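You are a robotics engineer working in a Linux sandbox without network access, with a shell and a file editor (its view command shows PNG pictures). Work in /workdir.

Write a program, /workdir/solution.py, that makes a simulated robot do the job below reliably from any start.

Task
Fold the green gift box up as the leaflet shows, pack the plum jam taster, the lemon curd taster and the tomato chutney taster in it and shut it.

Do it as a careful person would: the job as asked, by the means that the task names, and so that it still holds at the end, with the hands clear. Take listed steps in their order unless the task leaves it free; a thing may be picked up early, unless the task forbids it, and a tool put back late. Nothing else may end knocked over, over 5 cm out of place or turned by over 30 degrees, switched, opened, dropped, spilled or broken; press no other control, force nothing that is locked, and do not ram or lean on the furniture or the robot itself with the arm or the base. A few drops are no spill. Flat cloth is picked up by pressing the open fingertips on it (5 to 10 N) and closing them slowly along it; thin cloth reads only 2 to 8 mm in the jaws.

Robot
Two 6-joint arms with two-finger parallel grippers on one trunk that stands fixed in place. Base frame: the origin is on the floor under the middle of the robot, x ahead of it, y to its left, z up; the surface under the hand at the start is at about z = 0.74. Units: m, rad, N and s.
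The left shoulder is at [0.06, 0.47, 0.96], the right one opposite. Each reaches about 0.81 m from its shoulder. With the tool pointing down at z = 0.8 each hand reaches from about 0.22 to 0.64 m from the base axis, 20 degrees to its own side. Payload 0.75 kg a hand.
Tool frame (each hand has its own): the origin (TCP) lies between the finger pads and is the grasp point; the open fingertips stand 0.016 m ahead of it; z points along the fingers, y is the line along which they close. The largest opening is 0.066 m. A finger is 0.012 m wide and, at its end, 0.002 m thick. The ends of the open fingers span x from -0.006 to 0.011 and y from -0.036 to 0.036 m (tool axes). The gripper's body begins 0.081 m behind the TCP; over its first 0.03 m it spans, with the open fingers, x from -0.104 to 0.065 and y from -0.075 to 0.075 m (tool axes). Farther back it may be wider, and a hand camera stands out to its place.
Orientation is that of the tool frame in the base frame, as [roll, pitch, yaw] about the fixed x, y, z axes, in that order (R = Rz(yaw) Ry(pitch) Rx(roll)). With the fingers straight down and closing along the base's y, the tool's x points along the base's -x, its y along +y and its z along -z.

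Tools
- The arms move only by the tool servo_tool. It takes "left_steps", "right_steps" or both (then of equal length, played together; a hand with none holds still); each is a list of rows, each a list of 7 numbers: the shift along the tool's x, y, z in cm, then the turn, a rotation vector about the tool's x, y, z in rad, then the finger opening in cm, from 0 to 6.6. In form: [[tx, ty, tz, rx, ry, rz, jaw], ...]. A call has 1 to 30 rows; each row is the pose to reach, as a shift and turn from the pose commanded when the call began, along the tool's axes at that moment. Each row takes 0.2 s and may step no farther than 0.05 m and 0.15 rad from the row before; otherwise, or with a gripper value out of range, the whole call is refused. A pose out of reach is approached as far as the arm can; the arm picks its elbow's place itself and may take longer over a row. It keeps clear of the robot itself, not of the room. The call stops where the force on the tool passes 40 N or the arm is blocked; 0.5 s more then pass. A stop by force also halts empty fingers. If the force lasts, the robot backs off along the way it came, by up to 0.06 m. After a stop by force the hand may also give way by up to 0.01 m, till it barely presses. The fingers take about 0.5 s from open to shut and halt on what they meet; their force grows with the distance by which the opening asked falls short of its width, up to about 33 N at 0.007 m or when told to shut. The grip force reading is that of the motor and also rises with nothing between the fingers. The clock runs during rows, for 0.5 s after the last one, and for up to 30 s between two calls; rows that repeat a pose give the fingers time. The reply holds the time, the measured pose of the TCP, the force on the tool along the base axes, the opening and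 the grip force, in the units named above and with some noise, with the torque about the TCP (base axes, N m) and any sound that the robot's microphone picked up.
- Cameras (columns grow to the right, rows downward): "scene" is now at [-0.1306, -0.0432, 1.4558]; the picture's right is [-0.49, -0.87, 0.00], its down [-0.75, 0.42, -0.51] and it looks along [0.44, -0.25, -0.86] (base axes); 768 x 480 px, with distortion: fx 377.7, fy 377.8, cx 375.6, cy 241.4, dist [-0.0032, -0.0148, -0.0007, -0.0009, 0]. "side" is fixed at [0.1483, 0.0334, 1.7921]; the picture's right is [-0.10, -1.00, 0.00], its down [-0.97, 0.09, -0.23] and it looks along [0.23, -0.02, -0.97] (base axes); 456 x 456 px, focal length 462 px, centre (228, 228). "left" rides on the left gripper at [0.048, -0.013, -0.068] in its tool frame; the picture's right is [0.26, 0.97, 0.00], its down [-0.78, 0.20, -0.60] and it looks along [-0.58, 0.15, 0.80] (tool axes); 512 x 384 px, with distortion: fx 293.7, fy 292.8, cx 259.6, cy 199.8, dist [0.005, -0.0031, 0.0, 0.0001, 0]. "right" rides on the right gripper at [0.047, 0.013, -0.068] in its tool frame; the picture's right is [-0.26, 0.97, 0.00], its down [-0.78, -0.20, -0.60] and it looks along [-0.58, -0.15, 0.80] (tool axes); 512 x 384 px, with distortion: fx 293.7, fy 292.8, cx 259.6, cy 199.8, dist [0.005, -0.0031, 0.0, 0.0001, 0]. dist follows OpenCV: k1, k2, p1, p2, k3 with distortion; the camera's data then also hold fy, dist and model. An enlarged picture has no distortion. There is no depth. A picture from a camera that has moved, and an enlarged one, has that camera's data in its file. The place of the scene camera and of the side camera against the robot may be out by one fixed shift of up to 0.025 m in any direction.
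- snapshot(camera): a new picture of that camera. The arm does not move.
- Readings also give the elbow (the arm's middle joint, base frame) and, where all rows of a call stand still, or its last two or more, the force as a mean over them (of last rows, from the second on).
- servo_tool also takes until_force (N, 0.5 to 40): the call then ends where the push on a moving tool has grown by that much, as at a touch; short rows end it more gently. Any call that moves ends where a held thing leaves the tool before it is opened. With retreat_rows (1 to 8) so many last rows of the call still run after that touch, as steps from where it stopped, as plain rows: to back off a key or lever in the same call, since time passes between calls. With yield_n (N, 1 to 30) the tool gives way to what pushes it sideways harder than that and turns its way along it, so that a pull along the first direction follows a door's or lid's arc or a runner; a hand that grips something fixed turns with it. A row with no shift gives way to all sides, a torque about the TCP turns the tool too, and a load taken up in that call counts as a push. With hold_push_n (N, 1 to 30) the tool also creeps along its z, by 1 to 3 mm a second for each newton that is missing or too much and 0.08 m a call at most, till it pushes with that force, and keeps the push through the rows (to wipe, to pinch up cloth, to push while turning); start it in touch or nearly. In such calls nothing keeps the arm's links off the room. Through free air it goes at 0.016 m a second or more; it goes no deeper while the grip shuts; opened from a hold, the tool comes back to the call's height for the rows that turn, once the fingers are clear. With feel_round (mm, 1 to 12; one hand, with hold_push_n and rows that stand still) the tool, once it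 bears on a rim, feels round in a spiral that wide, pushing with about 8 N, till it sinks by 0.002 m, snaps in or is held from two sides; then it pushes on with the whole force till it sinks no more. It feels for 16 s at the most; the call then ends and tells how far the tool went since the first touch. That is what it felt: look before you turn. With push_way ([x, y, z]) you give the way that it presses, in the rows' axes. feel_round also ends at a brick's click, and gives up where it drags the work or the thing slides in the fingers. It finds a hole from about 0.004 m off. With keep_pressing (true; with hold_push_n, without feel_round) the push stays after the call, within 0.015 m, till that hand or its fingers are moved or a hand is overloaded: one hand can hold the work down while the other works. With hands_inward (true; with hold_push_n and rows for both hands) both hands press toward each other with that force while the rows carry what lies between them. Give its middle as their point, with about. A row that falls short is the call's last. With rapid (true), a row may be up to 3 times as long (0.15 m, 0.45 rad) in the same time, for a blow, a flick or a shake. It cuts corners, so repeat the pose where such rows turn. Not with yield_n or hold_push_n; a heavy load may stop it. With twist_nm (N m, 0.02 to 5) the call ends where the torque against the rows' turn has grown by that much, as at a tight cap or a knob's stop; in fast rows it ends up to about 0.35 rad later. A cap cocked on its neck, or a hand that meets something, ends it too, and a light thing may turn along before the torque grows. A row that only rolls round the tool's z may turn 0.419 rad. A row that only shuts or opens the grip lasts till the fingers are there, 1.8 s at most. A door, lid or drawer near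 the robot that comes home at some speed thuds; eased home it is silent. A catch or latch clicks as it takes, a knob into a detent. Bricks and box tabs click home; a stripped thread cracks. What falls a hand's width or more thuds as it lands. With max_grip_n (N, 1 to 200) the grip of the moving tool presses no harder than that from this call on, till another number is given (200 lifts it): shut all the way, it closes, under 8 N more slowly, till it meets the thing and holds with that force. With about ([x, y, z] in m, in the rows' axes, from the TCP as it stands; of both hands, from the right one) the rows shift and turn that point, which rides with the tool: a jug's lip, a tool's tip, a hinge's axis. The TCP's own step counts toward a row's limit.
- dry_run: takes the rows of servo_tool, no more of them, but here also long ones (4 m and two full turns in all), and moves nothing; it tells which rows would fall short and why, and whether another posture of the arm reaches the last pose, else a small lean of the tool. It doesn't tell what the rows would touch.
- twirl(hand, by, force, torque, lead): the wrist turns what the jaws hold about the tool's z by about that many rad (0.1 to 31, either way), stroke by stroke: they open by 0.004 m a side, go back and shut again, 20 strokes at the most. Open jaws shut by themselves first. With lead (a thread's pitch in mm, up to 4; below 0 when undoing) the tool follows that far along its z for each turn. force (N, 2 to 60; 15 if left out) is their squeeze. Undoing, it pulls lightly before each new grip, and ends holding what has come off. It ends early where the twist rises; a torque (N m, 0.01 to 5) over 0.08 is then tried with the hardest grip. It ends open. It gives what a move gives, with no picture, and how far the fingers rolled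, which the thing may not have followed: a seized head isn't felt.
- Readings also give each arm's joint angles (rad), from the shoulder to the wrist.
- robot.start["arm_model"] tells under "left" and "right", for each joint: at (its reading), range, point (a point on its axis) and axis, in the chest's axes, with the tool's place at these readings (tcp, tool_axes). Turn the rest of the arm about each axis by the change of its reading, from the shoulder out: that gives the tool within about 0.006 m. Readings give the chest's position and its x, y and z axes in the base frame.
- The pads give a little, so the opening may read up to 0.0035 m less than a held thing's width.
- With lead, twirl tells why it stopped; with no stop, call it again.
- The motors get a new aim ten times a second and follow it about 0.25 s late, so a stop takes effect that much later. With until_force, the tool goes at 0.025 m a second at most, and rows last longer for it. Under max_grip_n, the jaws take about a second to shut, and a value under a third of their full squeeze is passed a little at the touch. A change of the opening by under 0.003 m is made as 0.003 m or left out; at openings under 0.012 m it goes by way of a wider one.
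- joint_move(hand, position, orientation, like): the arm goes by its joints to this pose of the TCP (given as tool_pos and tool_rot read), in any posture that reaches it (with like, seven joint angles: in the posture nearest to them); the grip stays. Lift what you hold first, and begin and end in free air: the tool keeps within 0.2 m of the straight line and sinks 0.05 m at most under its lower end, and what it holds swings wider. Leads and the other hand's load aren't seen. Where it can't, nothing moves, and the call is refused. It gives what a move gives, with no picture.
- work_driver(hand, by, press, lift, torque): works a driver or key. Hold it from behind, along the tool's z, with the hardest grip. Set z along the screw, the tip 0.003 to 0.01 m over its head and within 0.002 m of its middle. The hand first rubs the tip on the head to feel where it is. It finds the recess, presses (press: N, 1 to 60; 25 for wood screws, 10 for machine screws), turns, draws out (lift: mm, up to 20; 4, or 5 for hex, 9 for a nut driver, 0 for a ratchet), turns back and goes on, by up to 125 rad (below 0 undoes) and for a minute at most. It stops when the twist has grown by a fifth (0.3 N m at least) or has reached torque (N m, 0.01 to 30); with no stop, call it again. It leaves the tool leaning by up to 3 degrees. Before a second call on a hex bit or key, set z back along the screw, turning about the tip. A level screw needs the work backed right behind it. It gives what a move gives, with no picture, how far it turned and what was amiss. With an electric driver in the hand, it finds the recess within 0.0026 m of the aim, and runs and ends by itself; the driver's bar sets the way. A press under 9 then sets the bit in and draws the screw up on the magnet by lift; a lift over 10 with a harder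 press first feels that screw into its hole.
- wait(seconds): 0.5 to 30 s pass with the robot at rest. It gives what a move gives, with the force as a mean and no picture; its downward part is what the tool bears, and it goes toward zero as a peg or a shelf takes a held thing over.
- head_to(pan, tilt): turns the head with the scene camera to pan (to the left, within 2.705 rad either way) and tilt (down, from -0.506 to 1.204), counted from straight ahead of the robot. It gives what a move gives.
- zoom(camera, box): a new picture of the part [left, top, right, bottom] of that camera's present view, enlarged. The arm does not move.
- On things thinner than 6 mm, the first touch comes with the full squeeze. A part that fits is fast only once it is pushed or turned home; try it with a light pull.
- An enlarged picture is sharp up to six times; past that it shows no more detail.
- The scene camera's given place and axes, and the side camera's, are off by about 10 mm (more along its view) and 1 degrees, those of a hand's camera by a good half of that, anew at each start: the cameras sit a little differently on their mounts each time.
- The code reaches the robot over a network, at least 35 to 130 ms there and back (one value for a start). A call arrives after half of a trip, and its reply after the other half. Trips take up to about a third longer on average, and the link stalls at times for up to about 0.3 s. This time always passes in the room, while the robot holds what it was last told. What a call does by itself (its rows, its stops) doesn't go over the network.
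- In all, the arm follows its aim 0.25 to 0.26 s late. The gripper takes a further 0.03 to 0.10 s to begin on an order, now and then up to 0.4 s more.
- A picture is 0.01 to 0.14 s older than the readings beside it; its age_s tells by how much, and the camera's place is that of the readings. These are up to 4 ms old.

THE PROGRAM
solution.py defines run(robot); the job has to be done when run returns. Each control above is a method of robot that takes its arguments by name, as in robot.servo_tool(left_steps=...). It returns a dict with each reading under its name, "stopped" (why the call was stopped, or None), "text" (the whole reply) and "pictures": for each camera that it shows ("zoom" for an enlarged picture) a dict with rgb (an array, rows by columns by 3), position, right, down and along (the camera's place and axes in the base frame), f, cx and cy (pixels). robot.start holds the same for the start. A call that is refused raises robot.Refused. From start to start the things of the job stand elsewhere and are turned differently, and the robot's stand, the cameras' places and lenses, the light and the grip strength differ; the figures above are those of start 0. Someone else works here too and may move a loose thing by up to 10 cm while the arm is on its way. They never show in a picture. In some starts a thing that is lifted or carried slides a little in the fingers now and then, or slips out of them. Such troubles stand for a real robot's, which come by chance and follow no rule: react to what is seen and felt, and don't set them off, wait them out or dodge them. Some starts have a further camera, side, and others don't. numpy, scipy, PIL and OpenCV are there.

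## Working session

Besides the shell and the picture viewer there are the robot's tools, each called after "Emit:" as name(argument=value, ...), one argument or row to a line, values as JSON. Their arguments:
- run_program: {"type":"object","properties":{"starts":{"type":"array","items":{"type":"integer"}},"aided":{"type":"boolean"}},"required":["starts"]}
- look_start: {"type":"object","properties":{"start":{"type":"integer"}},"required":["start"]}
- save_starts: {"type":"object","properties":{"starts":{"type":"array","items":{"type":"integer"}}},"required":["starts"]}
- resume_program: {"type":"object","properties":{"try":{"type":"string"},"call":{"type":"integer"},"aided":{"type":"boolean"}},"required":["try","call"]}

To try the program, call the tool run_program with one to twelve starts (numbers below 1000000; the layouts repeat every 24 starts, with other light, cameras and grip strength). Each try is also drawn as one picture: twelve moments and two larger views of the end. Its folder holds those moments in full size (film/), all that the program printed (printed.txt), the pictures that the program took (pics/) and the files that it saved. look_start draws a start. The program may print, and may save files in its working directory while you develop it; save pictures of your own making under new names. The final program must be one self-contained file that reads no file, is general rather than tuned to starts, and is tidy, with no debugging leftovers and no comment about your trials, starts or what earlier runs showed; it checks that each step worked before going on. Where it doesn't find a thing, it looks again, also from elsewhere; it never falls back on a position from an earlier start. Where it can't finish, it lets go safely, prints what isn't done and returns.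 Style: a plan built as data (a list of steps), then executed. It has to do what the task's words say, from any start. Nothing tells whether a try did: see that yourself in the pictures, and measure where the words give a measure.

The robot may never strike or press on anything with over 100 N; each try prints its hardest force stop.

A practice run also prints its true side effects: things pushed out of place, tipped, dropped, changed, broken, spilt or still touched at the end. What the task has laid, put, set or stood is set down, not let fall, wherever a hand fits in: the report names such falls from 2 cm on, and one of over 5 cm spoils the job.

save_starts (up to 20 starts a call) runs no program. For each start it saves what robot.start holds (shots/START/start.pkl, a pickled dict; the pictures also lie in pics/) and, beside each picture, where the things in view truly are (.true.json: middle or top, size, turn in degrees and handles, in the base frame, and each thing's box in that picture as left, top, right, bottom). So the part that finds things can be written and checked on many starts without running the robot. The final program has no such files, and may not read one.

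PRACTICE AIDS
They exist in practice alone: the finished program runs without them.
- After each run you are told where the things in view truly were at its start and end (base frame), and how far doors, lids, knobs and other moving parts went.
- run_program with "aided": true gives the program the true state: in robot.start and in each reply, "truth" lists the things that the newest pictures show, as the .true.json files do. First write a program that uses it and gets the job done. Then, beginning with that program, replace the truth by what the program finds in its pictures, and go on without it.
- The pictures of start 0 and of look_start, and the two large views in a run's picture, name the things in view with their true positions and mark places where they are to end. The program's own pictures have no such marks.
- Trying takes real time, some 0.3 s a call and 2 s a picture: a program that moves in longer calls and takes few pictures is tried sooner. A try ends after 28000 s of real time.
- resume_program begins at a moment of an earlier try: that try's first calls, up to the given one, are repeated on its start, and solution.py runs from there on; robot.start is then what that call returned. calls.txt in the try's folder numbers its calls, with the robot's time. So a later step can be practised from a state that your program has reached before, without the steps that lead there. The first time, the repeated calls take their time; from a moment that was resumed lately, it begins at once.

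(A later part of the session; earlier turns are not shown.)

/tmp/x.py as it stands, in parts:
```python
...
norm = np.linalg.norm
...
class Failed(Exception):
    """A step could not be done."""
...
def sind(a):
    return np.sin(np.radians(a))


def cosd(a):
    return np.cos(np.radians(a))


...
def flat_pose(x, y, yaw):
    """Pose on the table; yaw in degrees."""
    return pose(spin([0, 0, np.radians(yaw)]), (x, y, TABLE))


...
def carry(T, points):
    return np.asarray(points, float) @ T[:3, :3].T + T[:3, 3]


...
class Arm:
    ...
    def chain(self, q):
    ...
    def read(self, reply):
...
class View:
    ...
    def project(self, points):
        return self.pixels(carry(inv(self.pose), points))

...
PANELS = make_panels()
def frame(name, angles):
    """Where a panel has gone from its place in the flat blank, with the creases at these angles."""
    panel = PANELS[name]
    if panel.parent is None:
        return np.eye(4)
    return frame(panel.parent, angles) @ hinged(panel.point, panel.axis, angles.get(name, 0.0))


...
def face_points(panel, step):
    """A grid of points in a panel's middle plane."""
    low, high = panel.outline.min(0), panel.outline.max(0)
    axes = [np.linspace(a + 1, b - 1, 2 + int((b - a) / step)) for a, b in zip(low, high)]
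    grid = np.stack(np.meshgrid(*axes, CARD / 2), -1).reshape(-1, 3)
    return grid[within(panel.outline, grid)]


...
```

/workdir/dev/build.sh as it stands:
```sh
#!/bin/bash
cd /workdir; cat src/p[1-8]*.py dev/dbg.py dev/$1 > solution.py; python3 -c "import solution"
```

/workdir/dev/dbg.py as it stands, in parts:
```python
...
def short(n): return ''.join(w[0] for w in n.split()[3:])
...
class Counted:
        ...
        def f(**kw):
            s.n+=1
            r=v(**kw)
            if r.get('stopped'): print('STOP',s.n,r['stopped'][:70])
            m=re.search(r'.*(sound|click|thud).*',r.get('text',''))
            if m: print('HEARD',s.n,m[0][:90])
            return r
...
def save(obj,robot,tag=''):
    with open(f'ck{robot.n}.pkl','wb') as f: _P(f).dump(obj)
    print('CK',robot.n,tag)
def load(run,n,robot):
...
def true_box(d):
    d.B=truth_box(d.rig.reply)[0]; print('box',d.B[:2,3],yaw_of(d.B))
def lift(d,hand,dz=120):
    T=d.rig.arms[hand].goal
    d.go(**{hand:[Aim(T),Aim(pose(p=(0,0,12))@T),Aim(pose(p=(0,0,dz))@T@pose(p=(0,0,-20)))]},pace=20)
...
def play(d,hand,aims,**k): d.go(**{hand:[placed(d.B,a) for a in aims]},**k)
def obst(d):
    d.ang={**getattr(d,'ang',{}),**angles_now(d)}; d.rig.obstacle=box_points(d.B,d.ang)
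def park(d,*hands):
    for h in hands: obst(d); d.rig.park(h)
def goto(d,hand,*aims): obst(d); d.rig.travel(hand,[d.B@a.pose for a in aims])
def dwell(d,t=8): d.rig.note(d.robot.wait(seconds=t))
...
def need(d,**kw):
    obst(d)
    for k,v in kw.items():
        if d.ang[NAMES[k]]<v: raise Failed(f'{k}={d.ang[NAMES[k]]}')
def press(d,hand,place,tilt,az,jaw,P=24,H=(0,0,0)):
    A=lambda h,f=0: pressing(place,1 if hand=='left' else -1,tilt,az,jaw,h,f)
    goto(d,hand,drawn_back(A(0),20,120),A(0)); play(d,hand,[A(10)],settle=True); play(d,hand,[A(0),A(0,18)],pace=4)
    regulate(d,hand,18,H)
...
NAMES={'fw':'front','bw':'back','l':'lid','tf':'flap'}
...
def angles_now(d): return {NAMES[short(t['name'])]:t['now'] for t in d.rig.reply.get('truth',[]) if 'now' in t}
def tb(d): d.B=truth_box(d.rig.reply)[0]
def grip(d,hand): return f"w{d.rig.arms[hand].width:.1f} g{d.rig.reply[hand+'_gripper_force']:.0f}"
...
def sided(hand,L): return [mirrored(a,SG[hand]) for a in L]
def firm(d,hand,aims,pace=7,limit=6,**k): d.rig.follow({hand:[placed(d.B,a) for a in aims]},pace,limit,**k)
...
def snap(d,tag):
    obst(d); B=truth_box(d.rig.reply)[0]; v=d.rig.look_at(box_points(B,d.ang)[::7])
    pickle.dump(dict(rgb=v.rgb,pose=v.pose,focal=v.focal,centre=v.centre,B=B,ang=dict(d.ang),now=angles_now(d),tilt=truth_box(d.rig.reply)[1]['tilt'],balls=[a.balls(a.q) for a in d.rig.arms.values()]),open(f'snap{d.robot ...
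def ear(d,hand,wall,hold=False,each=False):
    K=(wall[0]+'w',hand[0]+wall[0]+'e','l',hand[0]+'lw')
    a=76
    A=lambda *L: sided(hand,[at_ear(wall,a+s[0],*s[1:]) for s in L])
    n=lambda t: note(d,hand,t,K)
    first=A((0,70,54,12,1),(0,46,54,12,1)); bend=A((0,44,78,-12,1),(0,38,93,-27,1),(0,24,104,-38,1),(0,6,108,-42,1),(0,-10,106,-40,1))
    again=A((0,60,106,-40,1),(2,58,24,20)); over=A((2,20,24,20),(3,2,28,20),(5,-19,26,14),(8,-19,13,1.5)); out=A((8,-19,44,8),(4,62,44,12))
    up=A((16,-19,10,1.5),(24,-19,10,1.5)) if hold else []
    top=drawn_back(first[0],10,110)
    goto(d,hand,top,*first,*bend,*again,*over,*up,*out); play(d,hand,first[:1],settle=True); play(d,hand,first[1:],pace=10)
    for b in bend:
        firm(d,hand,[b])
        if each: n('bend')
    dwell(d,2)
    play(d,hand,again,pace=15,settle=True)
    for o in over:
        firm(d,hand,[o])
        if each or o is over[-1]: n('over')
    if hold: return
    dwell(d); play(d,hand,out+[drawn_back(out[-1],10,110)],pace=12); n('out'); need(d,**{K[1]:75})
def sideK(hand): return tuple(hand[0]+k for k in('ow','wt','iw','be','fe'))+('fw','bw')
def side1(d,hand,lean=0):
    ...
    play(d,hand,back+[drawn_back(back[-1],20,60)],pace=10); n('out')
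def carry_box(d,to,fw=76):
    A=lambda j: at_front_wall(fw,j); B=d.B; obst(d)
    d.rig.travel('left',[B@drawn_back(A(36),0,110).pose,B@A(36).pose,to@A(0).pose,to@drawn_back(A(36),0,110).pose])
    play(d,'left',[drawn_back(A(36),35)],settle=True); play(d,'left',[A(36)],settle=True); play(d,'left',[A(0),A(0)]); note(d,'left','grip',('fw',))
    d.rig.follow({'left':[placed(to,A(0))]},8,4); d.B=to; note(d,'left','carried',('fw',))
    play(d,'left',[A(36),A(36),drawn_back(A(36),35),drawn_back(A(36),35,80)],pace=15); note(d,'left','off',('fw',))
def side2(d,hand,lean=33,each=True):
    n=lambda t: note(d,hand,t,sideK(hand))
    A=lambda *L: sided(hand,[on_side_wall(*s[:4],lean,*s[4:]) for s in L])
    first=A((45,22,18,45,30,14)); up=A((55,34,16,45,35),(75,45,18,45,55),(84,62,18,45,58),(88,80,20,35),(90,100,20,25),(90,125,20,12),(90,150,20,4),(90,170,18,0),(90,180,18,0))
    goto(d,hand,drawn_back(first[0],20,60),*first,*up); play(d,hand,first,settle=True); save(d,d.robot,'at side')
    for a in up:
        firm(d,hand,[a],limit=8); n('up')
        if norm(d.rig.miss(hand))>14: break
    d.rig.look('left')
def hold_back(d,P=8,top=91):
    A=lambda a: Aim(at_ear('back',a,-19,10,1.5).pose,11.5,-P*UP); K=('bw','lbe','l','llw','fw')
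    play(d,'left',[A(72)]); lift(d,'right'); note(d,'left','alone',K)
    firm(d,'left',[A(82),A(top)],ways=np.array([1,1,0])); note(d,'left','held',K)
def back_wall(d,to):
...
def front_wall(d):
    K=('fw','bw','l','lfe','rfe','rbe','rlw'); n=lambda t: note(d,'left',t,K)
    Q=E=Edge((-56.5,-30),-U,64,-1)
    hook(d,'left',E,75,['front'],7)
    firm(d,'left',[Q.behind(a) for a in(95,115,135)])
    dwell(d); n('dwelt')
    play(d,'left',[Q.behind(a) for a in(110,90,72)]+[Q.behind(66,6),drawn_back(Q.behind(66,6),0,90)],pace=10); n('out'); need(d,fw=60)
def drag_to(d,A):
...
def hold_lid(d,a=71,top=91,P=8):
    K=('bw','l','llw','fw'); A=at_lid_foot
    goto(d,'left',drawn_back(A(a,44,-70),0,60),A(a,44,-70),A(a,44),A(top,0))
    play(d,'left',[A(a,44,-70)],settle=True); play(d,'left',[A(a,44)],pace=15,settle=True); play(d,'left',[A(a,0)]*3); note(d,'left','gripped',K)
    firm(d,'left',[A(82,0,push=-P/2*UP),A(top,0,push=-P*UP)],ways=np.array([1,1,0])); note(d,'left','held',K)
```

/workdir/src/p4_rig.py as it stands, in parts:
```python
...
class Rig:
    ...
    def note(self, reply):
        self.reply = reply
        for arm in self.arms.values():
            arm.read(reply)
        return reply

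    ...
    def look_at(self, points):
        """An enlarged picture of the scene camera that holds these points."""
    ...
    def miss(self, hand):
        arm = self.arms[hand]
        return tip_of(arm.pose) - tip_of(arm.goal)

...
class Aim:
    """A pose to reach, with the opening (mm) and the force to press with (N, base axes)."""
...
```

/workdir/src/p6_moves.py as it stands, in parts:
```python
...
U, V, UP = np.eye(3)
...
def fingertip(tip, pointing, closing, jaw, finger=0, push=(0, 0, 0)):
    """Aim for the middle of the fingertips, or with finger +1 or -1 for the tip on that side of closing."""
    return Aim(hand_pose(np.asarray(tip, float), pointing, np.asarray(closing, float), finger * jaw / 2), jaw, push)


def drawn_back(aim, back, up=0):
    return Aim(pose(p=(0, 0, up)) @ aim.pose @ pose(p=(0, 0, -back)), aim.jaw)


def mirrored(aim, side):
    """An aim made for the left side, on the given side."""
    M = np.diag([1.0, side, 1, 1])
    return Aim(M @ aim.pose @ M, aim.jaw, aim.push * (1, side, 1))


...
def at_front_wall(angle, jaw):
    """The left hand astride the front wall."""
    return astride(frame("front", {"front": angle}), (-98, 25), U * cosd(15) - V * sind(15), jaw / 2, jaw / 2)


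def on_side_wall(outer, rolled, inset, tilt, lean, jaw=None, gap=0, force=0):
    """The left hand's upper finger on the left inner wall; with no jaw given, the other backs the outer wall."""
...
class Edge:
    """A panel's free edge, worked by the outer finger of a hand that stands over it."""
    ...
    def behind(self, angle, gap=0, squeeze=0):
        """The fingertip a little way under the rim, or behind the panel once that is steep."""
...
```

Emit:
resume_program(
  try="069_start0",
  call=439,
  aided=true,
)

```text
start 0: the program ran to its end; ended at 712 s after 30 calls; force stops 0; side effects: gift lid is still touched; gift right inner is still touched; picture: runs/070_start0/film.png
truly, at the start (base frame, m): green gift box middle [0.322, 0.047, 0.741], turned -105.0 degrees; plum jam taster middle [0.404, -0.336, 0.764], turned 13.0 degrees; green gift box inside top [0.326, 0.046, 0.743], turned -105.0 degrees; lemon curd taster middle [0.39, -0.274, 0.764], turned 13.0 degrees; tomato chutney taster middle [0.376, -0.213, 0.764], turned 13.0 degrees; green gift box back wall middle [0.408, 0.024, 0.741], turned to -0.0 degrees (shut 90.0, open 0.0); green gift box right back ear middle [0.377, -0.087, 0.741], turned to 0.0 degrees (shut 90.0, open 0.0); green gift box right outer wall middle [0.29, -0.075, 0.741], turned to -0.0 degrees (shut 90.0, open 0.0); taster tray middle [0.39, -0.274, 0.746], turned 13.0 degrees; green gift box right wall top middle [0.281, -0.11, 0.741], turned to 0.0 degrees (shut 90.0, open 0.0); green gift box front wall middle [0.236, 0.069, 0.741], turned to 0.0 degrees (shut 90.0, open 0.0); green gift box lid middle [0.493, 0.002, 0.741], turned to -0.0 degrees (shut 90.0, open 0.0); green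 gift box right front ear middle [0.208, -0.042, 0.741], turned to -0.0 degrees (shut 90.0, open 0.0); green gift box right lid wing middle [0.466, -0.1, 0.741], turned to 0.0 degrees (shut 90.0, open 0.0); green gift box right inner wall middle [0.272, -0.144, 0.741], turned to 0.0 degrees (shut 90.0, open 0.0); green gift box left back ear middle [0.436, 0.136, 0.741], turned to 0.0 degrees (shut 90.0, open 0.0)
truly, at the end (base frame, m): green gift box middle [0.334, 0.119, 0.741], turned -89.0 degrees; plum jam taster middle [0.404, -0.336, 0.764], turned 13.0 degrees; green gift box inside top [0.338, 0.12, 0.743], turned -89.0 degrees; lemon curd taster middle [0.39, -0.274, 0.764], turned 13.0 degrees; tomato chutney taster middle [0.376, -0.213, 0.764], turned 13.0 degrees; green gift box right wall top middle [0.336, 0.029, 0.809], turned to 48.1 degrees (shut 90.0, open 0.0); green gift box right inner wall middle [0.335, 0.038, 0.78], turned to 119.6 degrees (shut 90.0, open 0.0); green gift box right outer wall middle [0.336, 0.026, 0.774], turned to 90.1 degrees (shut 90.0, open 0.0); green gift box left lid wing middle [0.385, 0.226, 0.862], turned to 1.2 degrees (shut 90.0, open 0.0); green gift box right front ear middle [0.298, 0.029, 0.777], turned to 89.6 degrees (shut 90.0, open 0.0); green gift box right back ear middle [0.366, 0.03, 0.772], turned to 89.6 degrees (shut 90.0, open 0.0); green gift box left back ear middle [0.363, 0.212, 0.772], turned to 86.1 degrees (shut 90.0, open 0.0); green gift box lid middle [0.387, 0.12, 0.861], turned to 1.2 degrees (shut 90.0, open 0.0); green gift box right lid wing middle [0.389, 0.014, 0.862], turned to -0.9 degrees (shut 90.0, open 0.0); green gift box back wall middle [0.39, 0.12, 0.774], turned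 to 91.1 degrees (shut 90.0, open 0.0); green gift box left front ear middle [0.295, 0.209, 0.777], turned to 89.9 degrees (shut 90.0, open 0.0)
truly, parts that move: green gift box back wall turns from 90 (shut) to 0 (open) degrees: -0 at the start, -0 to 91.1 on the way, 91.1 at the end; green gift box right back ear turns from 90 (shut) to 0 (open) degrees: 0 at the start, 0 to 90.9 on the way, 89.6 at the end; green gift box right outer wall turns from 90 (shut) to 0 (open) degrees: -0 at the start, -0 to 90.4 on the way, 90.1 at the end; green gift box right wall top turns from 90 (shut) to 0 (open) degrees: 0 at the start, 0 to 64.3 on the way, 48.1 at the end; green gift box front wall turns from 90 (shut) to 0 (open) degrees: 0 at the start, 0 to 77.9 on the way, 77.9 at the end; green gift box lid turns from 90 (shut) to 0 (open) degrees: -0 at the start, -0.9 to 3.5 on the way, 1.2 at the end; green gift box right front ear turns from 90 (shut) to 0 (open) degrees: -0 at the start, -0 to 98.2 on the way, 89.6 at the end; green gift box right lid wing turns from 90 (shut) to 0 (open) degrees: 0 at the start, -0.9 to 0 on the way, -0.9 at the end
150 w30 [  5 -80  34] miss [0.1 3.2 5.7] push [ 1  1 -6] F 8 11 box [0 0 1] 0 0 bw=91.0 fw=75.9 rbe=90.0 rfe=92.9 riw=97.9 row=90.4 rwt=47.6
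CK 461 150
pinch w26.7 g5 w27 [  5 -82  31] miss [0.3 3.  8.3] push [0 0 0] F 9 11 box [0 0 1] 0 0 bw=91.0 fw=76.1 rbe=89.6 rfe=91.5 riw=104.6 row=90.0 rwt=46.2
pinch w22.5 g12 w22 [  5 -85  31] miss [-0.3  3.2  8.7] push [0 0 0] F 10 10 box [-1  0  1] 0 0 bw=91.0 fw=76.5 rbe=89.5 rfe=89.3 riw=110.4 row=89.4 rwt=45.5
pinch w19.2 g22 w19 [  5 -87  31] miss [-0.1  4.7  8.3] push [0 0 0] F 11 10 box [-1  0  1] 0 0 bw=91.1 fw=76.8 rbe=89.5 rfe=89.4 riw=114.7 row=89.6 rwt=45.6
pinch w16.5 g20 w16 [  5 -89  31] miss [-0.3  4.9  8.6] push [0 0 0] F 9 10 box [-1  0  2] 0 0 bw=91.1 fw=77.3 rbe=89.5 rfe=89.4 riw=116.2 row=89.8 rwt=48.2
pinch w11.0 g17 w11 [  5 -91  31] miss [-0.3  4.   8.7] push [0 0 0] F 7 12 box [-1  0  1] 0 0 bw=91.1 fw=77.9 rbe=90.0 rfe=89.9 riw=123.0 row=90.4 rwt=50.2
pinch w9.5 g22 w10 [  5 -92  31] miss [-0.4  4.8  8.5] push [0 0 0] F 10 11 box [-1  0  1] 0 0 bw=91.1 rbe=90.1 rfe=90.0 riw=123.5 row=90.4 rwt=52.5
dwelt w9 [  5 -92  31] miss [-0.6  4.   7.8] push [0 0 0] F 10 11 box [-1  0  1] 0 0 bw=91.1 rbe=90.0 rfe=90.0 riw=123.0 row=90.4 rwt=54.4
open w24 [  5 -92  31] miss [-1.1  2.7  7.2] push [0 0 0] F 7 11 box [-1 -1  1] 0 0 bw=91.1 rbe=89.6 rfe=89.6 riw=119.7 row=90.1 rwt=47.9
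```

```bash
cd /workdir; cat > dev/e44.py <<'EOF'
def run(robot):
    d,robot=load('062_start0',182,robot); tb(d)
    K=('fw','lfe','rfe','low','row'); n=lambda t: note(d,'left',t,K); Q=Edge((-56.5,-30),-U,64,-1)
    for peak,lim in((135,6),(146,10),(156,16)):
        play(d,'left',[drawn_back(Q.behind(66,6),0,90),Q.behind(66,6)],pace=15,settle=True)
        firm(d,'left',[Q.behind(a) for a in(95,115,130)])
        for a in range(135,peak+1,7): firm(d,'left',[Q.behind(a)],limit=lim,tolerance=1); n(f'at{a}')
        dwell(d,20); n('dwelt')
        play(d,'left',[Q.behind(a) for a in(125,110,90,72)]+[Q.behind(66,6),drawn_back(Q.behind(66,6),0,90)],pace=10); n('out')
EOF
dev/build.sh e44.py
```

```text
(no output)
```

Emit:
resume_program(
  try="062_start0",
  call=182,
  aided=true,
)

```text
start 0: the program ran to its end; ended at 431 s after 59 calls; force stops 0; side effects: gift is still touched; picture: runs/071_start0/film.png
truly, at the start (base frame, m): green gift box middle [0.322, 0.047, 0.741], turned -105.0 degrees; plum jam taster middle [0.404, -0.336, 0.764], turned 13.0 degrees; green gift box inside top [0.326, 0.046, 0.743], turned -105.0 degrees; lemon curd taster middle [0.39, -0.274, 0.764], turned 13.0 degrees; tomato chutney taster middle [0.376, -0.213, 0.764], turned 13.0 degrees; green gift box back wall middle [0.408, 0.024, 0.741], turned to -0.0 degrees (shut 90.0, open 0.0); green gift box right back ear middle [0.377, -0.087, 0.741], turned to 0.0 degrees (shut 90.0, open 0.0); green gift box right outer wall middle [0.29, -0.075, 0.741], turned to -0.0 degrees (shut 90.0, open 0.0); taster tray middle [0.39, -0.274, 0.746], turned 13.0 degrees; green gift box right wall top middle [0.281, -0.11, 0.741], turned to 0.0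 degrees (shut 90.0, open 0.0); green gift box front wall middle [0.236, 0.069, 0.741], turned to 0.0 degrees (shut 90.0, open 0.0); green gift box lid middle [0.493, 0.002, 0.741], turned to -0.0 degrees (shut 90.0, open 0.0); green gift box right front ear middle [0.208, -0.042, 0.741], turned to -0.0 degrees (shut 90.0, open 0.0); green gift box right lid wing middle [0.466, -0.1, 0.741], turned to 0.0 degrees (shut 90.0, open 0.0); green gift box right inner wall middle [0.272, -0.144, 0.741], turned to 0.0 degrees (shut 90.0, open 0.0); green gift box left back ear middle [0.436, 0.136, 0.741], turned to 0.0 degrees (shut 90.0, open 0.0)
truly, at the end (base frame, m): green gift box middle [0.377, 0.229, 0.741], turned -95.0 degrees; plum jam taster middle [0.404, -0.336, 0.764], turned 13.0 degrees; green gift box inside top [0.381, 0.228, 0.743], turned -95.0 degrees; lemon curd taster middle [0.39, -0.274, 0.764], turned 13.0 degrees; tomato chutney taster middle [0.376, -0.213, 0.764], turned 13.0 degrees; green gift box right outer wall middle [0.367, 0.103, 0.741], turned to 0.0 degrees (shut 90.0, open 0.0); green gift box right back ear middle [0.434, 0.109, 0.771], turned to 0.0 degrees (shut 90.0, open 0.0); green gift box right front ear middle [0.299, 0.124, 0.773], turned to -33.8 degrees (shut 90.0, open 0.0); green gift box right wall top middle [0.364, 0.067, 0.742], turned to 0.3 degrees (shut 90.0, open 0.0); green gift box front wall middle [0.323, 0.233, 0.774], turned to 93.1 degrees (shut 90.0, open 0.0); green gift box back wall middle [0.444, 0.223, 0.772], turned to 71.4 degrees (shut 90.0, open 0.0); green gift box right inner wall middle [0.361, 0.032, 0.742], turned to 0.0 degrees (shut 90.0, open 0.0); green gift box right lid wing middle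 [0.462, 0.115, 0.855], turned to 0.0 degrees (shut 90.0, open 0.0); green gift box lid middle [0.471, 0.221, 0.855], turned to 0.3 degrees (shut 90.0, open 0.0); green gift box tuck flap middle [0.497, 0.219, 0.935], turned to -0.0 degrees (shut 90.0, open 0.0); green gift box left front ear middle [0.318, 0.345, 0.773], turned to -33.8 degrees (shut 90.0, open 0.0)
truly, parts that move: green gift box back wall turns from 90 (shut) to 0 (open) degrees: -0 at the start, -0 to 71.5 on the way, 71.4 at the end; green gift box right back ear turns from 90 (shut) to 0 (open) degrees: 0 at the start, 0 to 0 on the way, 0 at the end; green gift box right outer wall turns from 90 (shut) to 0 (open) degrees: -0 at the start, -0 to -0 on the way, 0 at the end; green gift box right wall top turns from 90 (shut) to 0 (open) degrees: 0 at the start, 0 to 0.3 on the way, 0.3 at the end; green gift box front wall turns from 90 (shut) to 0 (open) degrees: 0 at the start, 0 to 155.6 on the way, 93.1 at the end; green gift box lid turns from 90 (shut) to 0 (open) degrees: -0 at the start, -0 to 0.3 on the way, 0.3 at the end; green gift box right front ear turns from 90 (shut) to 0 (open) degrees: -0 at the start, -60.9 to -0 on the way, -33.8 at the end; green gift box right lid wing turns from 90 (shut) to 0 (open) degrees: 0 at the start, 0 to 0 on the way, 0 at the end
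at135 w46 [  3 -30  49] miss [ 0.7 -1.8  0.2] push [ 1  0 -3] F 7 31 box [0 0 1] 0 0 fw=134.2 lfe=-0.1 rfe=-1.4 row=0.0
dwelt w46 [  3 -30  49] miss [ 1.5 -1.3 -0.4] push [ 1  0 -3] F 7 31 box [0 0 1] 0 0 fw=134.6 lfe=-0.7 rfe=-1.4 row=0.0
out w65 [-55 -30 150] miss [1.9 0.9 0.5] push [0 0 0] F 3 32 box [0 0 1] 0 0 fw=80.0 lfe=-0.7 rfe=-1.2 row=0.0
at135 w45 [  3 -30  49] miss [-0.2 -0.8 -0.6] push [1 1 0] F 9 31 box [0 0 1] -1 0 fw=133.7 lfe=-0.7 rfe=-1.4 row=0.0
at142 w42 [  7 -30  44] miss [-0.1 -1.7 -0.3] push [ 1  2 -2] F 12 31 box [0 0 1] -1 0 fw=140.4 lfe=-10.9 rfe=-10.9 row=0.0
dwelt w42 [  7 -30  44] miss [ 1.   2.1 -1.7] push [ 1  2 -2] F 11 31 box [0 0 1] -1 0 fw=142.1 lfe=-14.8 rfe=-14.8 row=0.0
out w65 [-55 -30 150] miss [ 1.7 -1.3 -0.3] push [0 0 0] F 2 32 box [0 0 1] -1 0 fw=84.7 rfe=-1.0 row=0.0
at135 w46 [  3 -30  49] miss [ 1.5 -1.2 -0.2] push [-2  2  1] F 5 31 box [0 0 1] -1 0 fw=134.2 lfe=-1.0 rfe=-1.3 row=0.0
at142 w42 [  7 -30  44] miss [ 0.9 -1.1  0.5] push [ 0  1 -1] F 10 31 box [0 0 1] -1 0 fw=140.5 lfe=-11.5 rfe=-11.5 row=0.0
at149 w40 [ 10 -30  39] miss [ 0.6 -1.8  0.4] push [ 1  0 -5] F 15 32 box [0 0 1] -1 0 fw=147.6 lfe=-29.1 rfe=-29.1 row=0.0
at156 w40 [ 13 -30  32] miss [ 1.3 -1.6  0.6] push [ 2 -1 -7] F 10 31 box [0 0 1] -1 0 fw=155.1 lfe=-58.4 rfe=-58.4 row=0.0
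dwelt w40 [ 13 -30  32] miss [ 1.1 -1.2 -0.2] push [ 2 -1 -7] F 10 31 box [0 0 1] -1 0 fw=155.6 lfe=-60.9 rfe=-60.9 row=0.0
out w66 [-55 -30 150] miss [ 2.9 -2.2 -0.3] push [0 0 0] F 2 32 box [0 0 1] -1 0 fw=93.1 lfe=-33.8 rfe=-33.8 row=0.0
```

```bash
cd /workdir; python3 - <<'EOF'
p='dev/dbg.py'; s=open(p).read()
s=s.replace("firm(d,'left',[Q.behind(a) for a in(95,115,135)])","firm(d,'left',[Q.behind(a) for a in(95,115,135,142,149)],limit=10)")
s=s.replace("[Q.behind(a) for a in(110,90,72)]+[Q.behind(66,6),drawn_back(Q.behind(66,6),0,90)]","[Q.behind(a) for a in(125,105,85)]+[Q.behind(76,6),drawn_back(Q.behind(76,6),0,90)]")
s=s.replace("    a=76\n","    a=76 if wall=='back' else 82\n")
s=s.replace("first=A((0,70,54,12,1),(0,46,54,12,1))","first=A((0,70,44,22,1),(0,46,44,22,1))")
s=s.replace("def carry_box(d,to,fw=76):\n    A=lambda j: at_front_wall(fw,j)","def carry_box(d,to,fw=84):\n    A=lambda j,more=0: at_front_wall(fw+more,j)")
s=s.replace("    play(d,'left',[A(36),A(36),drawn_back(A(36),35)","    play(d,'left',[A(0,9)],pace=5); play(d,'left',[A(36,4),A(36,4),drawn_back(A(36),35)")
a=s.index("def side2("); b=s.index("def hold_back(")
s=s[:a]+'''def side2(d,hand,lean=33,each=True):
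    n=lambda t: note(d,hand,t,sideK(hand))
    A=lambda *L: sided(hand,[on_side_wall(*s[:4],lean,*s[4:]) for s in L])
    first=A((45,22,18,45,30,14)); up=A((55,34,16,45,35),(75,45,18,45,55),(84,62,18,45,58),(88,80,20,35),(90,100,20,25),(90,125,20,12),(90,150,20,4),(90,170,18,0),(90,180,18,0))
    goto(d,hand,drawn_back(first[0],20,60),*first,*up); play(d,hand,first,settle=True)
    if each: save(d,d.robot,'at side')
    for i,a in enumerate(up):
        firm(d,hand,[a],limit=6)
        if each and i>3: n('up')
        if norm(d.rig.miss(hand))>14: raise Failed('roll')
    play(d,hand,[Aim(a.pose,5)]*3); n('pinch '+grip(d,hand)); dwell(d,2); play(d,hand,[Aim(a.pose,24)]*2); n('open')
    play(d,hand,[drawn_back(Aim(a.pose,24),70)],pace=12); n('out')
'''+s[b:]
open(p,'w').write(s)
EOF
cat > dev/e45.py <<'EOF'
def run(robot):
    d,robot=load('062_start0',182,robot); tb(d); Q=Edge((-56.5,-30),-U,64,-1)
    play(d,'left',[drawn_back(Q.behind(66,6),0,90),Q.behind(66,6)],pace=15,settle=True)
    firm(d,'left',[Q.behind(a) for a in(95,115,135,142,149)],limit=10); dwell(d); note(d,'left','dwelt',('fw','lfe'))
    play(d,'left',[Q.behind(a) for a in(125,105,85)]+[Q.behind(76,6),drawn_back(Q.behind(76,6),0,90)],pace=10); note(d,'left','out',('fw','lfe')); tb(d)
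    ear(d,'left','front'); tb(d); ear(d,'left','back'); lift(d,'right'); park(d,'right'); tb(d); snap(d,'lears')
    carry_box(d,flat_pose(345,225,-13)); tb(d); save(d,robot,'C')
    press(d,'left',(-5,30),25,90,40); ear(d,'right','front'); ear(d,'right','back'); tb(d)
    side1(d,'right'); park(d,'right'); lift(d,'left'); tb(d); save(d,robot,'side1')
    carry_box(d,flat_pose(335,120,0)); park(d,'left'); true_box(d); snap(d,'D'); save(d,robot,'D')
    hold_lid(d); tb(d); side2(d,'right'); save(d,robot,'rolled')
EOF
dev/build.sh e45.py
```

```text
(no output)
```

Emit:
resume_program(
  try="062_start0",
  call=182,
  aided=true,
)

```text
start 0: the program crashed; ended at 422 s after 76 calls; force stops 0; side effects: gift is still touched; picture: runs/072_start0/film.png
truly, at the start (base frame, m): green gift box middle [0.322, 0.047, 0.741], turned -105.0 degrees; plum jam taster middle [0.404, -0.336, 0.764], turned 13.0 degrees; green gift box inside top [0.326, 0.046, 0.743], turned -105.0 degrees; lemon curd taster middle [0.39, -0.274, 0.764], turned 13.0 degrees; tomato chutney taster middle [0.376, -0.213, 0.764], turned 13.0 degrees; green gift box back wall middle [0.408, 0.024, 0.741], turned to -0.0 degrees (shut 90.0, open 0.0); green gift box right back ear middle [0.377, -0.087, 0.741], turned to 0.0 degrees (shut 90.0, open 0.0); green gift box right outer wall middle [0.29, -0.075, 0.741], turned to -0.0 degrees (shut 90.0, open 0.0); taster tray middle [0.39, -0.274, 0.746], turned 13.0 degrees; green gift box right wall top middle [0.281, -0.11, 0.741], turned to 0.0 degrees (shut 90.0, open 0.0); green gift box front wall middle [0.236, 0.069, 0.741], turned to 0.0 degrees (shut 90.0, open 0.0); green gift box lid middle [0.493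, 0.002, 0.741], turned to -0.0 degrees (shut 90.0, open 0.0); green gift box right front ear middle [0.208, -0.042, 0.741], turned to -0.0 degrees (shut 90.0, open 0.0); green gift box right lid wing middle [0.466, -0.1, 0.741], turned to 0.0 degrees (shut 90.0, open 0.0); green gift box right inner wall middle [0.272, -0.144, 0.741], turned to 0.0 degrees (shut 90.0, open 0.0); green gift box left back ear middle [0.436, 0.136, 0.741], turned to 0.0 degrees (shut 90.0, open 0.0)
truly, at the end (base frame, m): green gift box middle [0.377, 0.225, 0.741], turned -95.0 degrees; plum jam taster middle [0.404, -0.336, 0.764], turned 13.0 degrees; green gift box inside top [0.381, 0.224, 0.743], turned -95.0 degrees; lemon curd taster middle [0.39, -0.274, 0.764], turned 13.0 degrees; tomato chutney taster middle [0.376, -0.213, 0.764], turned 13.0 degrees; green gift box right outer wall middle [0.365, 0.099, 0.742], turned to 0.6 degrees (shut 90.0, open 0.0); green gift box right front ear middle [0.299, 0.117, 0.771], turned to -14.5 degrees (shut 90.0, open 0.0); green gift box right back ear middle [0.431, 0.104, 0.771], turned to 0.0 degrees (shut 90.0, open 0.0); green gift box right wall top middle [0.362, 0.064, 0.742], turned to 0.3 degrees (shut 90.0, open 0.0); green gift box front wall middle [0.315, 0.23, 0.773], turned to 80.0 degrees (shut 90.0, open 0.0); green gift box back wall middle [0.442, 0.219, 0.773], turned to 74.0 degrees (shut 90.0, open 0.0); green gift box left lid wing middle [0.476, 0.322, 0.857], turned to -0.3 degrees (shut 90.0, open 0.0); green gift box right inner wall middle [0.359, 0.028, 0.743], turned to 0.0 degrees (shut 90.0, open 0.0); green gift box right lid wing middle [0.457, 0.111, 0.857], turned to -1.4 degrees (shut 90.0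, open 0.0); green gift box lid middle [0.466, 0.217, 0.857], turned to -0.2 degrees (shut 90.0, open 0.0); green gift box left front ear middle [0.348, 0.317, 0.777], turned to 91.7 degrees (shut 90.0, open 0.0)
truly, parts that move: green gift box back wall turns from 90 (shut) to 0 (open) degrees: -0 at the start, -0 to 85 on the way, 74 at the end; green gift box right back ear turns from 90 (shut) to 0 (open) degrees: 0 at the start, 0 to 0 on the way, 0 at the end; green gift box right outer wall turns from 90 (shut) to 0 (open) degrees: -0 at the start, -0 to 0.6 on the way, 0.6 at the end; green gift box right wall top turns from 90 (shut) to 0 (open) degrees: 0 at the start, 0 to 0.3 on the way, 0.3 at the end; green gift box front wall turns from 90 (shut) to 0 (open) degrees: 0 at the start, 0 to 147.7 on the way, 80 at the end; green gift box lid turns from 90 (shut) to 0 (open) degrees: -0 at the start, -0.2 to 0.3 on the way, -0.2 at the end; green gift box right front ear turns from 90 (shut) to 0 (open) degrees: -0 at the start, -30.6 to -0 on the way, -14.5 at the end; green gift box right lid wing turns from 90 (shut) to 0 (open) degrees: 0 at the start, -1.4 to 0 on the way, -1.4 at the end
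dwelt w40 [ 10 -30  39] miss [ 1.4 -0.6  0.9] push [ 5 -1 -9] F 14 31 box [0 0 1] -1 0 fw=147.7 lfe=-30.6
out w64 [-47 -30 154] miss [ 2.3 -0.6 -0.8] push [0 0 0] F 2 32 box [0 0 1] -1 0 fw=88.0
over w14 [-51  71  44] miss [-0.5 -1.7 -0. ] push [0 0 0] F 4 32 box [0 0 1] 0 0 fw=88.6 lfe=155.0
out w55 [-44 157 163] miss [ 2.7 -0.1  0.6] push [0 0 0] F 3 32 box [0 0 1] 0 0 fw=86.3 l=0.3 lfe=91.8 llw=-0.2
over w14 [56 71 50] miss [ 1.4  4.6 -0. ] push [-2 -2  0] F 9 32 box [ 0 -3  2] 0 0 bw=85.0 lbe=143.7 llw=-4.0
out w55 [ 49 161 165] miss [1.6 1.4 1.9] push [0 0 0] F 2 32 box [ 0 -4  1] 0 0 bw=74.0 l=-0.2 llw=-0.3
Traceback (most recent call last):
  File "solution.py", line 1146, in run
    ear(d,'left','front'); tb(d); ear(d,'left','back'); lift(d,'right'); park(d,'right'); tb(d); snap(d,'lears')
                                  ~~~^^^^^^^^^^^^^^^^^
  File "solution.py", line 1066, in ear
    dwell(d); play(d,hand,out+[drawn_back(out[-1],10,110)],pace=12); n('out'); need(d,**{K[1]:75})
                                                                               ~~~~^^^^^^^^^^^^^^^
  File "solution.py", line 1020, in need
    if d.ang[NAMES[k]]<v: raise Failed(f'{k}={d.ang[NAMES[k]]}')
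                          ^^^^^^^^^^^^^^^^^^^^^^^^^^^^^^^^^^^^^^
<run_path>.Failed: lbe=9.4
```

```bash
cd /workdir; python3 - <<'EOF'
p='dev/dbg.py'; s=open(p).read()
s=s.replace('''    obst(d)
    for k,v in kw.items():
''','''    obst(d)
    for k,v in kw.items():
        if NAMES[k] not in angles_now(d): peek(d,NAMES[k])
''')
s=s.replace("over=A((2,20,24,20),(3,2,28,20),(5,-19,26,14),(8,-19,13,1.5)); out=A((8,-19,44,8),(4,62,44,12))","D=-16 if wall=='back' else -19; over=A((2,20,24,20),(3,2,28,20),(5,D,26,14),(8,D,12,1.5)); out=A((8,D,44,8),(4,62,44,12))")
s+='''def peek(d,name):
    P=carry(d.B@frame(name,d.ang),face_points(PANELS[name],20)); px=d.rig.scene.project(P).mean(0)
    r=d.robot.zoom(camera='scene',box=[float(x) for x in(px[0]-24,px[1]-15,px[0]+24,px[1]+15)])
    d.ang.update({NAMES[short(t['name'])]:t['now'] for t in r.get('truth',[]) if 'now' in t})
def guarded(d,f):
    try: f()
    except Failed as e:
        import traceback; print('FAILED',e,[t.name for t in traceback.extract_tb(e.__traceback__)][1:]); save(d,d.robot,'failed')
'''
open(p,'w').write(s)
s=open('dev/e45.py').read().split('\n')
open('dev/e45.py','w').write('\n'.join([s[0],"    d,robot=load('062_start0',182,robot); guarded(d,lambda: chain(d,robot))","def chain(d,robot):","    tb(d); Q=Edge((-56.5,-30),-U,64,-1)"]+s[2:]))
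EOF
dev/build.sh e45.py
```

```text
(no output)
```

Emit:
resume_program(
  try="062_start0",
  call=182,
  aided=true,
)

```text
start 0: the program ran to its end; ended at 726 s after 287 calls; force stops 0; side effects: gift lid is still touched; picture: runs/073_start0/film.png
truly, at the start (base frame, m): green gift box middle [0.322, 0.047, 0.741], turned -105.0 degrees; plum jam taster middle [0.404, -0.336, 0.764], turned 13.0 degrees; green gift box inside top [0.326, 0.046, 0.743], turned -105.0 degrees; lemon curd taster middle [0.39, -0.274, 0.764], turned 13.0 degrees; tomato chutney taster middle [0.376, -0.213, 0.764], turned 13.0 degrees; green gift box back wall middle [0.408, 0.024, 0.741], turned to -0.0 degrees (shut 90.0, open 0.0); green gift box right back ear middle [0.377, -0.087, 0.741], turned to 0.0 degrees (shut 90.0, open 0.0); green gift box right outer wall middle [0.29, -0.075, 0.741], turned to -0.0 degrees (shut 90.0, open 0.0); taster tray middle [0.39, -0.274, 0.746], turned 13.0 degrees; green gift box right wall top middle [0.281, -0.11, 0.741], turned to 0.0 degrees (shut 90.0, open 0.0); green gift box front wall middle [0.236, 0.069, 0.741], turned to 0.0 degrees (shut 90.0, open 0.0); green gift box lid middle [0.493, 0.002, 0.741], turned to -0.0 degrees (shut 90.0, open 0.0); green gift box right front ear middle [0.208, -0.042, 0.741], turned to -0.0 degrees (shut 90.0, open 0.0); green gift box right lid wing middle [0.466, -0.1, 0.741], turned to 0.0 degrees (shut 90.0, open 0.0); green gift box right inner wall middle [0.272, -0.144, 0.741], turned to 0.0 degrees (shut 90.0, open 0.0); green gift box left back ear middle [0.436, 0.136, 0.741], turned to 0.0 degrees (shut 90.0, open 0.0)
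truly, at the end (base frame, m): green gift box middle [0.337, 0.124, 0.741], turned -90.0 degrees; plum jam taster middle [0.404, -0.336, 0.764], turned 13.0 degrees; green gift box inside top [0.341, 0.124, 0.743], turned -90.0 degrees; lemon curd taster middle [0.39, -0.274, 0.764], turned 13.0 degrees; tomato chutney taster middle [0.376, -0.213, 0.764], turned 13.0 degrees; green gift box left lid wing middle [0.39, 0.23, 0.862], turned to 0.1 degrees (shut 90.0, open 0.0); green gift box right wall top middle [0.337, 0.033, 0.808], turned to 69.5 degrees (shut 90.0, open 0.0); green gift box right front ear middle [0.304, 0.033, 0.774], turned to 89.5 degrees (shut 90.0, open 0.0); green gift box left back ear middle [0.368, 0.216, 0.773], turned to 83.9 degrees (shut 90.0, open 0.0); green gift box right inner wall middle [0.337, 0.037, 0.777], turned to 109.2 degrees (shut 90.0, open 0.0); green gift box right outer wall middle [0.337, 0.03, 0.774], turned to 89.9 degrees (shut 90.0, open 0.0); green gift box lid middle [0.391, 0.124, 0.861], turned to 3.7 degrees (shut 90.0, open 0.0); green gift box right back ear middle [0.368, 0.033, 0.773], turned to 89.5 degrees (shut 90.0, open 0.0); green gift box right lid wing middle [0.39, 0.018, 0.862], turned to 1.3 degrees (shut 90.0, open 0.0); green gift box back wall middle [0.393, 0.124, 0.774], turned to 89.4 degrees (shut 90.0, open 0.0); green gift box left front ear middle [0.303, 0.212, 0.774], turned to 93.6 degrees (shut 90.0, open 0.0)
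truly, parts that move: green gift box back wall turns from 90 (shut) to 0 (open) degrees: -0 at the start, -0 to 89.4 on the way, 89.4 at the end; green gift box right back ear turns from 90 (shut) to 0 (open) degrees: 0 at the start, 0 to 151.7 on the way, 89.5 at the end; green gift box right outer wall turns from 90 (shut) to 0 (open) degrees: -0 at the start, -0 to 90.4 on the way, 89.9 at the end; green gift box right wall top turns from 90 (shut) to 0 (open) degrees: 0 at the start, 0 to 99.2 on the way, 69.5 at the end; green gift box front wall turns from 90 (shut) to 0 (open) degrees: 0 at the start, 0 to 147.8 on the way, 87.2 at the end; green gift box lid turns from 90 (shut) to 0 (open) degrees: -0 at the start, -2.4 to 4.3 on the way, 3.7 at the end; green gift box right front ear turns from 90 (shut) to 0 (open) degrees: -0 at the start, -31.1 to 157 on the way, 89.5 at the end; green gift box right lid wing turns from 90 (shut) to 0 (open) degrees: 0 at the start, -0.3 to 1.4 on the way, 1.3 at the end
 -1 0 fw=89.6 rfe=156.3
out w55 [ -44 -157  163] miss [2.1 1.5 4.5] push [0 0 0] F 2 29 box [1 0 1] -1 0 fw=86.3 l=-1.0 rfe=92.6
over w12 [ 56 -74  50] miss [ 4.5 -2.9 -1.8] push [0 3 0] F 9 30 box [1 0 1] 0 0 bw=82.0 l=-2.3 rbe=148.8 rlw=0.1
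out w55 [  49 -161  165] miss [-2.2 -2.1 -0.7] push [0 0 0] F 4 30 box [1 0 1] -1 0 bw=74.1 l=-0.9 rbe=86.9 rlw=1.4
hook right top 9.3 14.9 2.4 5.6 49.4
off w64 [   5 -203   93] miss [ 0.2 -0.9 -1.4] push [0 0 0] F 2 29 box [1 1 1] 1 0 bw=74.0 fw=82.0 rbe=86.9 rfe=92.6 riw=9.1 rwt=4.6
dwelt w58 [  5 -96  84] miss [-0.3  2.1  1.4] push [1 3 0] F 5 30 box [1 1 1] 1 0 bw=73.9 fw=82.0 rbe=88.7 rfe=92.6 riw=18.2 row=87.5 rwt=15.0
out w32 [   5 -200  155] miss [-1.1 -1.4  0.2] push [0 0 0] F 3 31 box [1 1 1] 1 0 bw=73.9 fw=82.0 rbe=86.9 rfe=92.6 riw=11.8 rwt=8.9
CK 410 side1
grip w2 [-61  25  43] miss [ 0.5 -0.7  0.7] push [0 0 0] F 3 3 box [0 1 1] 0 0 fw=83.4
carried w2 [-61  25  43] miss [0.9 0.4 0.6] push [0 0 0] F 4 2 box [1 4 2] 1 0 fw=83.2
off w36 [-64  34 156] miss [-0.3 -1.3 -0.4] push [0 0 0] F 2 2 box [2 2 1] 0 0 fw=88.5
box [337. 122.] 0.0
CK 423 D
gripped w2 [85 68 83] miss [ 0.8 -0.7  2.1] push [0 0 0] F 0 1 box [-3 -1  2] 1 0 bw=68.6 fw=88.3 l=2.3 llw=0.1
held w2 [55 68 88] miss [ 1.7 -0.1  3.1] push [ 0  0 -8] F 12 1 box [-1  1  1] 0 0 bw=88.5 fw=88.3 l=4.2 llw=0.1
CK 438 at side
up w54 [  5 -71  54] miss [-0.6  0.2 -0.7] push [ 0 -1  2] F 4 11 box [0 0 1] 0 0 bw=89.0 fw=88.3 rbe=90.0 rfe=92.5 riw=22.7 row=90.4 rwt=78.0
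up w43 [  5 -74  43] miss [-0.5 -0.9  0.1] push [0 0 0] F 5 13 box [0 0 1] 0 0 bw=89.0 fw=88.3 rbe=89.9 rfe=92.4 riw=26.6 row=90.3 rwt=99.1
up w31 [  5 -80  32] miss [-1.5  0.6  0. ] push [0 0 0] F 5 12 box [0 0 1] 0 0 bw=89.0 fw=88.3 rbe=89.8 rfe=91.8 riw=52.2 row=90.3 rwt=99.2
up w22 [  5 -86  25] miss [-1.5  5.4  6.5] push [ 1 -1 -6] F 12 12 box [0 0 1] 0 0 bw=89.2 fw=88.3 rbe=89.5 rfe=89.9 riw=61.3 row=89.9 rwt=98.8
up w18 [  5 -90  23] miss [-1.9  6.4  8.1] push [ 1 -1 -6] F 7 11 box [0 0 1] 0 0 bw=89.2 fw=88.3 rbe=89.4 rfe=89.4 riw=80.6 row=89.0 rwt=85.6
pinch w16.5 g21 w16 [  5 -90  23] miss [-1.4  5.5  8.4] push [0 0 0] F 3 12 box [0 0 2] 0 0 bw=89.2 fw=88.3 rbe=89.4 rfe=89.4 riw=86.5 row=89.0 rwt=81.5
open w24 [  5 -90  23] miss [0.6 2.1 9.1] push [0 0 0] F 2 13 box [1 1 2] 0 0 bw=89.4 fw=87.2 rbe=89.5 rfe=89.5 riw=109.2 row=89.9 rwt=69.5
out w24 [-33 -90  82] miss [-2.9 -1.4 -2.7] push [0 0 0] F 5 12 box [1 1 1] 0 0 bw=89.4 rbe=89.5 rfe=89.5 riw=109.2 row=89.9 rwt=69.5
CK 469 rolled
```

```bash
cd /workdir; grep -c HEARD runs/073_start0/printed.txt; cat > dev/e46.py <<'EOF'
def run(robot):
    d,robot=load('073_start0',469,robot); hand='right'; tb(d)
    n=lambda t: note(d,hand,t,sideK(hand))
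    park(d,'right'); d.rig.look_at(carry(d.B,np.array([[-60,-100,0],[60,-60,70]])))
    A=lambda h,f=0: mirrored(fingertip((0,90,68+h),U*sind(25)-UP*cosd(25),-V,0,0,-f*UP),-1)
    goto(d,hand,drawn_back(A(4),20,50),A(0)); play(d,hand,[A(10)],settle=True)
    for h,f in((3,0),(0,3),(0,8),(0,14),(0,20)):
        play(d,hand,[A(h,f)],pace=3); n(f'f{f}')
        print([k for k in d.rig.reply if not k.startswith(('left','right','chest'))],d.rig.reply['text'][:60].replace('\n','|'))
    play(d,hand,[A(20),drawn_back(A(20),20,50)]); n('out')
    park(d,'right'); d.rig.look_at(carry(d.B,np.array([[-60,-100,0],[60,-60,70]])))
EOF
dev/build.sh e46.py
```

```text
0
```

Emit:
resume_program(
  try="073_start0",
  call=469,
  aided=true,
)

```text
start 0: the program ran to its end; ended at 747 s after 16 calls; force stops 0; side effects: gift lid is still touched; picture: runs/074_start0/film.png
truly, at the start (base frame, m): green gift box middle [0.322, 0.047, 0.741], turned -105.0 degrees; plum jam taster middle [0.404, -0.336, 0.764], turned 13.0 degrees; green gift box inside top [0.326, 0.046, 0.743], turned -105.0 degrees; lemon curd taster middle [0.39, -0.274, 0.764], turned 13.0 degrees; tomato chutney taster middle [0.376, -0.213, 0.764], turned 13.0 degrees; green gift box back wall middle [0.408, 0.024, 0.741], turned to -0.0 degrees (shut 90.0, open 0.0); green gift box right back ear middle [0.377, -0.087, 0.741], turned to 0.0 degrees (shut 90.0, open 0.0); green gift box right outer wall middle [0.29, -0.075, 0.741], turned to -0.0 degrees (shut 90.0, open 0.0); taster tray middle [0.39, -0.274, 0.746], turned 13.0 degrees; green gift box right wall top middle [0.281, -0.11, 0.741], turned to 0.0 degrees (shut 90.0, open 0.0); green gift box front wall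 middle [0.236, 0.069, 0.741], turned to 0.0 degrees (shut 90.0, open 0.0); green gift box lid middle [0.493, 0.002, 0.741], turned to -0.0 degrees (shut 90.0, open 0.0); green gift box right front ear middle [0.208, -0.042, 0.741], turned to -0.0 degrees (shut 90.0, open 0.0); green gift box right lid wing middle [0.466, -0.1, 0.741], turned to 0.0 degrees (shut 90.0, open 0.0); green gift box right inner wall middle [0.272, -0.144, 0.741], turned to 0.0 degrees (shut 90.0, open 0.0); green gift box left back ear middle [0.436, 0.136, 0.741], turned to 0.0 degrees (shut 90.0, open 0.0)
truly, at the end (base frame, m): green gift box middle [0.336, 0.124, 0.741], turned -90.0 degrees; plum jam taster middle [0.404, -0.336, 0.764], turned 13.0 degrees; green gift box inside top [0.34, 0.124, 0.743], turned -90.0 degrees; lemon curd taster middle [0.39, -0.274, 0.764], turned 13.0 degrees; tomato chutney taster middle [0.376, -0.213, 0.764], turned 13.0 degrees; green gift box left lid wing middle [0.39, 0.23, 0.862], turned to 0.1 degrees (shut 90.0, open 0.0); green gift box left back ear middle [0.368, 0.216, 0.773], turned to 83.9 degrees (shut 90.0, open 0.0); green gift box lid middle [0.39, 0.124, 0.861], turned to 3.4 degrees (shut 90.0, open 0.0); green gift box back wall middle [0.393, 0.124, 0.774], turned to 89.7 degrees (shut 90.0, open 0.0); green gift box left front ear middle [0.303, 0.212, 0.774], turned to 93.6 degrees (shut 90.0, open 0.0); green gift box left outer wall middle [0.336, 0.25, 0.742], turned to 0.1 degrees (shut 90.0, open 0.0); green gift box tuck flap middle [0.386, 0.124, 0.945], turned to -0.0 degrees (shut 90.0, open 0.0); green gift box left wall top middle [0.336, 0.285, 0.742], turned to 0.5 degrees (shut 90.0, open 0.0); green gift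 box front wall middle [0.278, 0.124, 0.774], turned to 87.2 degrees (shut 90.0, open 0.0); green gift box left inner wall middle [0.336, 0.321, 0.742], turned to -0.0 degrees (shut 90.0, open 0.0); green gift box right wall top middle [0.336, 0.033, 0.808], turned to 69.7 degrees (shut 90.0, open 0.0)
truly, parts that move: green gift box back wall turns from 90 (shut) to 0 (open) degrees: -0 at the start, -0 to 89.7 on the way, 89.7 at the end; green gift box right back ear turns from 90 (shut) to 0 (open) degrees: 0 at the start, 0 to 151.7 on the way, 89.5 at the end; green gift box right outer wall turns from 90 (shut) to 0 (open) degrees: -0 at the start, -0 to 90.4 on the way, 89.8 at the end; green gift box right wall top turns from 90 (shut) to 0 (open) degrees: 0 at the start, 0 to 99.2 on the way, 69.7 at the end; green gift box front wall turns from 90 (shut) to 0 (open) degrees: 0 at the start, 0 to 147.8 on the way, 87.2 at the end; green gift box lid turns from 90 (shut) to 0 (open) degrees: -0 at the start, -2.4 to 4.3 on the way, 3.4 at the end; green gift box right front ear turns from 90 (shut) to 0 (open) degrees: -0 at the start, -31.1 to 157 on the way, 89.5 at the end; green gift box right lid wing turns from 90 (shut) to 0 (open) degrees: 0 at the start, -0.3 to 1.4 on the way, 1.3 at the end
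f0 w0 [  0 -90  71] miss [0.2 0.9 1.3] push [0 0 0] F 4 12 box [-1  0  1] 0 0 bw=89.6 rbe=89.5 rfe=89.5 riw=108.6 row=89.8 rwt=69.6
['stopped', 'text', 'time', 'head pan, tilt', 'truth', 'pictures'] time: 739.0|left_tool_pos: [0.3946, 0.2061, 0.8425]|left_too
f3 w0 [  0 -90  68] miss [-0.   1.   4.1] push [ 0  0 -3] F 8 12 box [-1  0  1] 0 0 bw=89.6 rbe=89.5 rfe=89.5 riw=108.4 row=89.8 rwt=69.7
['stopped', 'text', 'time', 'head pan, tilt', 'truth', 'pictures'] time: 739.8|left_tool_pos: [0.3946, 0.2061, 0.8425]|left_too
f8 w0 [  0 -90  68] miss [0.1 1.  3.7] push [ 0  0 -8] F 13 13 box [-1  0  1] 0 0 bw=89.7 rbe=89.5 rfe=89.6 riw=108.3 row=89.8 rwt=69.9
['stopped', 'text', 'time', 'head pan, tilt', 'truth', 'pictures'] time: 740.7|left_tool_pos: [0.3946, 0.2061, 0.8424]|left_too
f14 w0 [  0 -90  68] miss [0.  1.1 3.8] push [  0   0 -14] F 17 12 box [-1  0  1] 0 0 bw=89.7 rbe=89.5 rfe=89.5 riw=108.2 row=89.8 rwt=70.0
['stopped', 'text', 'time', 'head pan, tilt', 'truth', 'pictures'] time: 741.7|left_tool_pos: [0.3946, 0.2061, 0.8424]|left_too
f20 w0 [  0 -90  68] miss [-0.1  1.   3.3] push [  0   0 -20] F 24 11 box [-1  0  1] 0 0 bw=89.7 rbe=89.5 rfe=89.5 riw=108.0 row=89.8 rwt=70.1
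['stopped', 'text', 'time', 'head pan, tilt', 'truth', 'pictures'] time: 742.7|left_tool_pos: [0.3946, 0.2061, 0.8424]|left_too
out w0 [ -8 -90 156] miss [ 1.8  2.7 -1.7] push [0 0 0] F 3 12 box [-1  0  1] 0 0 bw=89.7 riw=108.3 row=89.8 rwt=69.7
```

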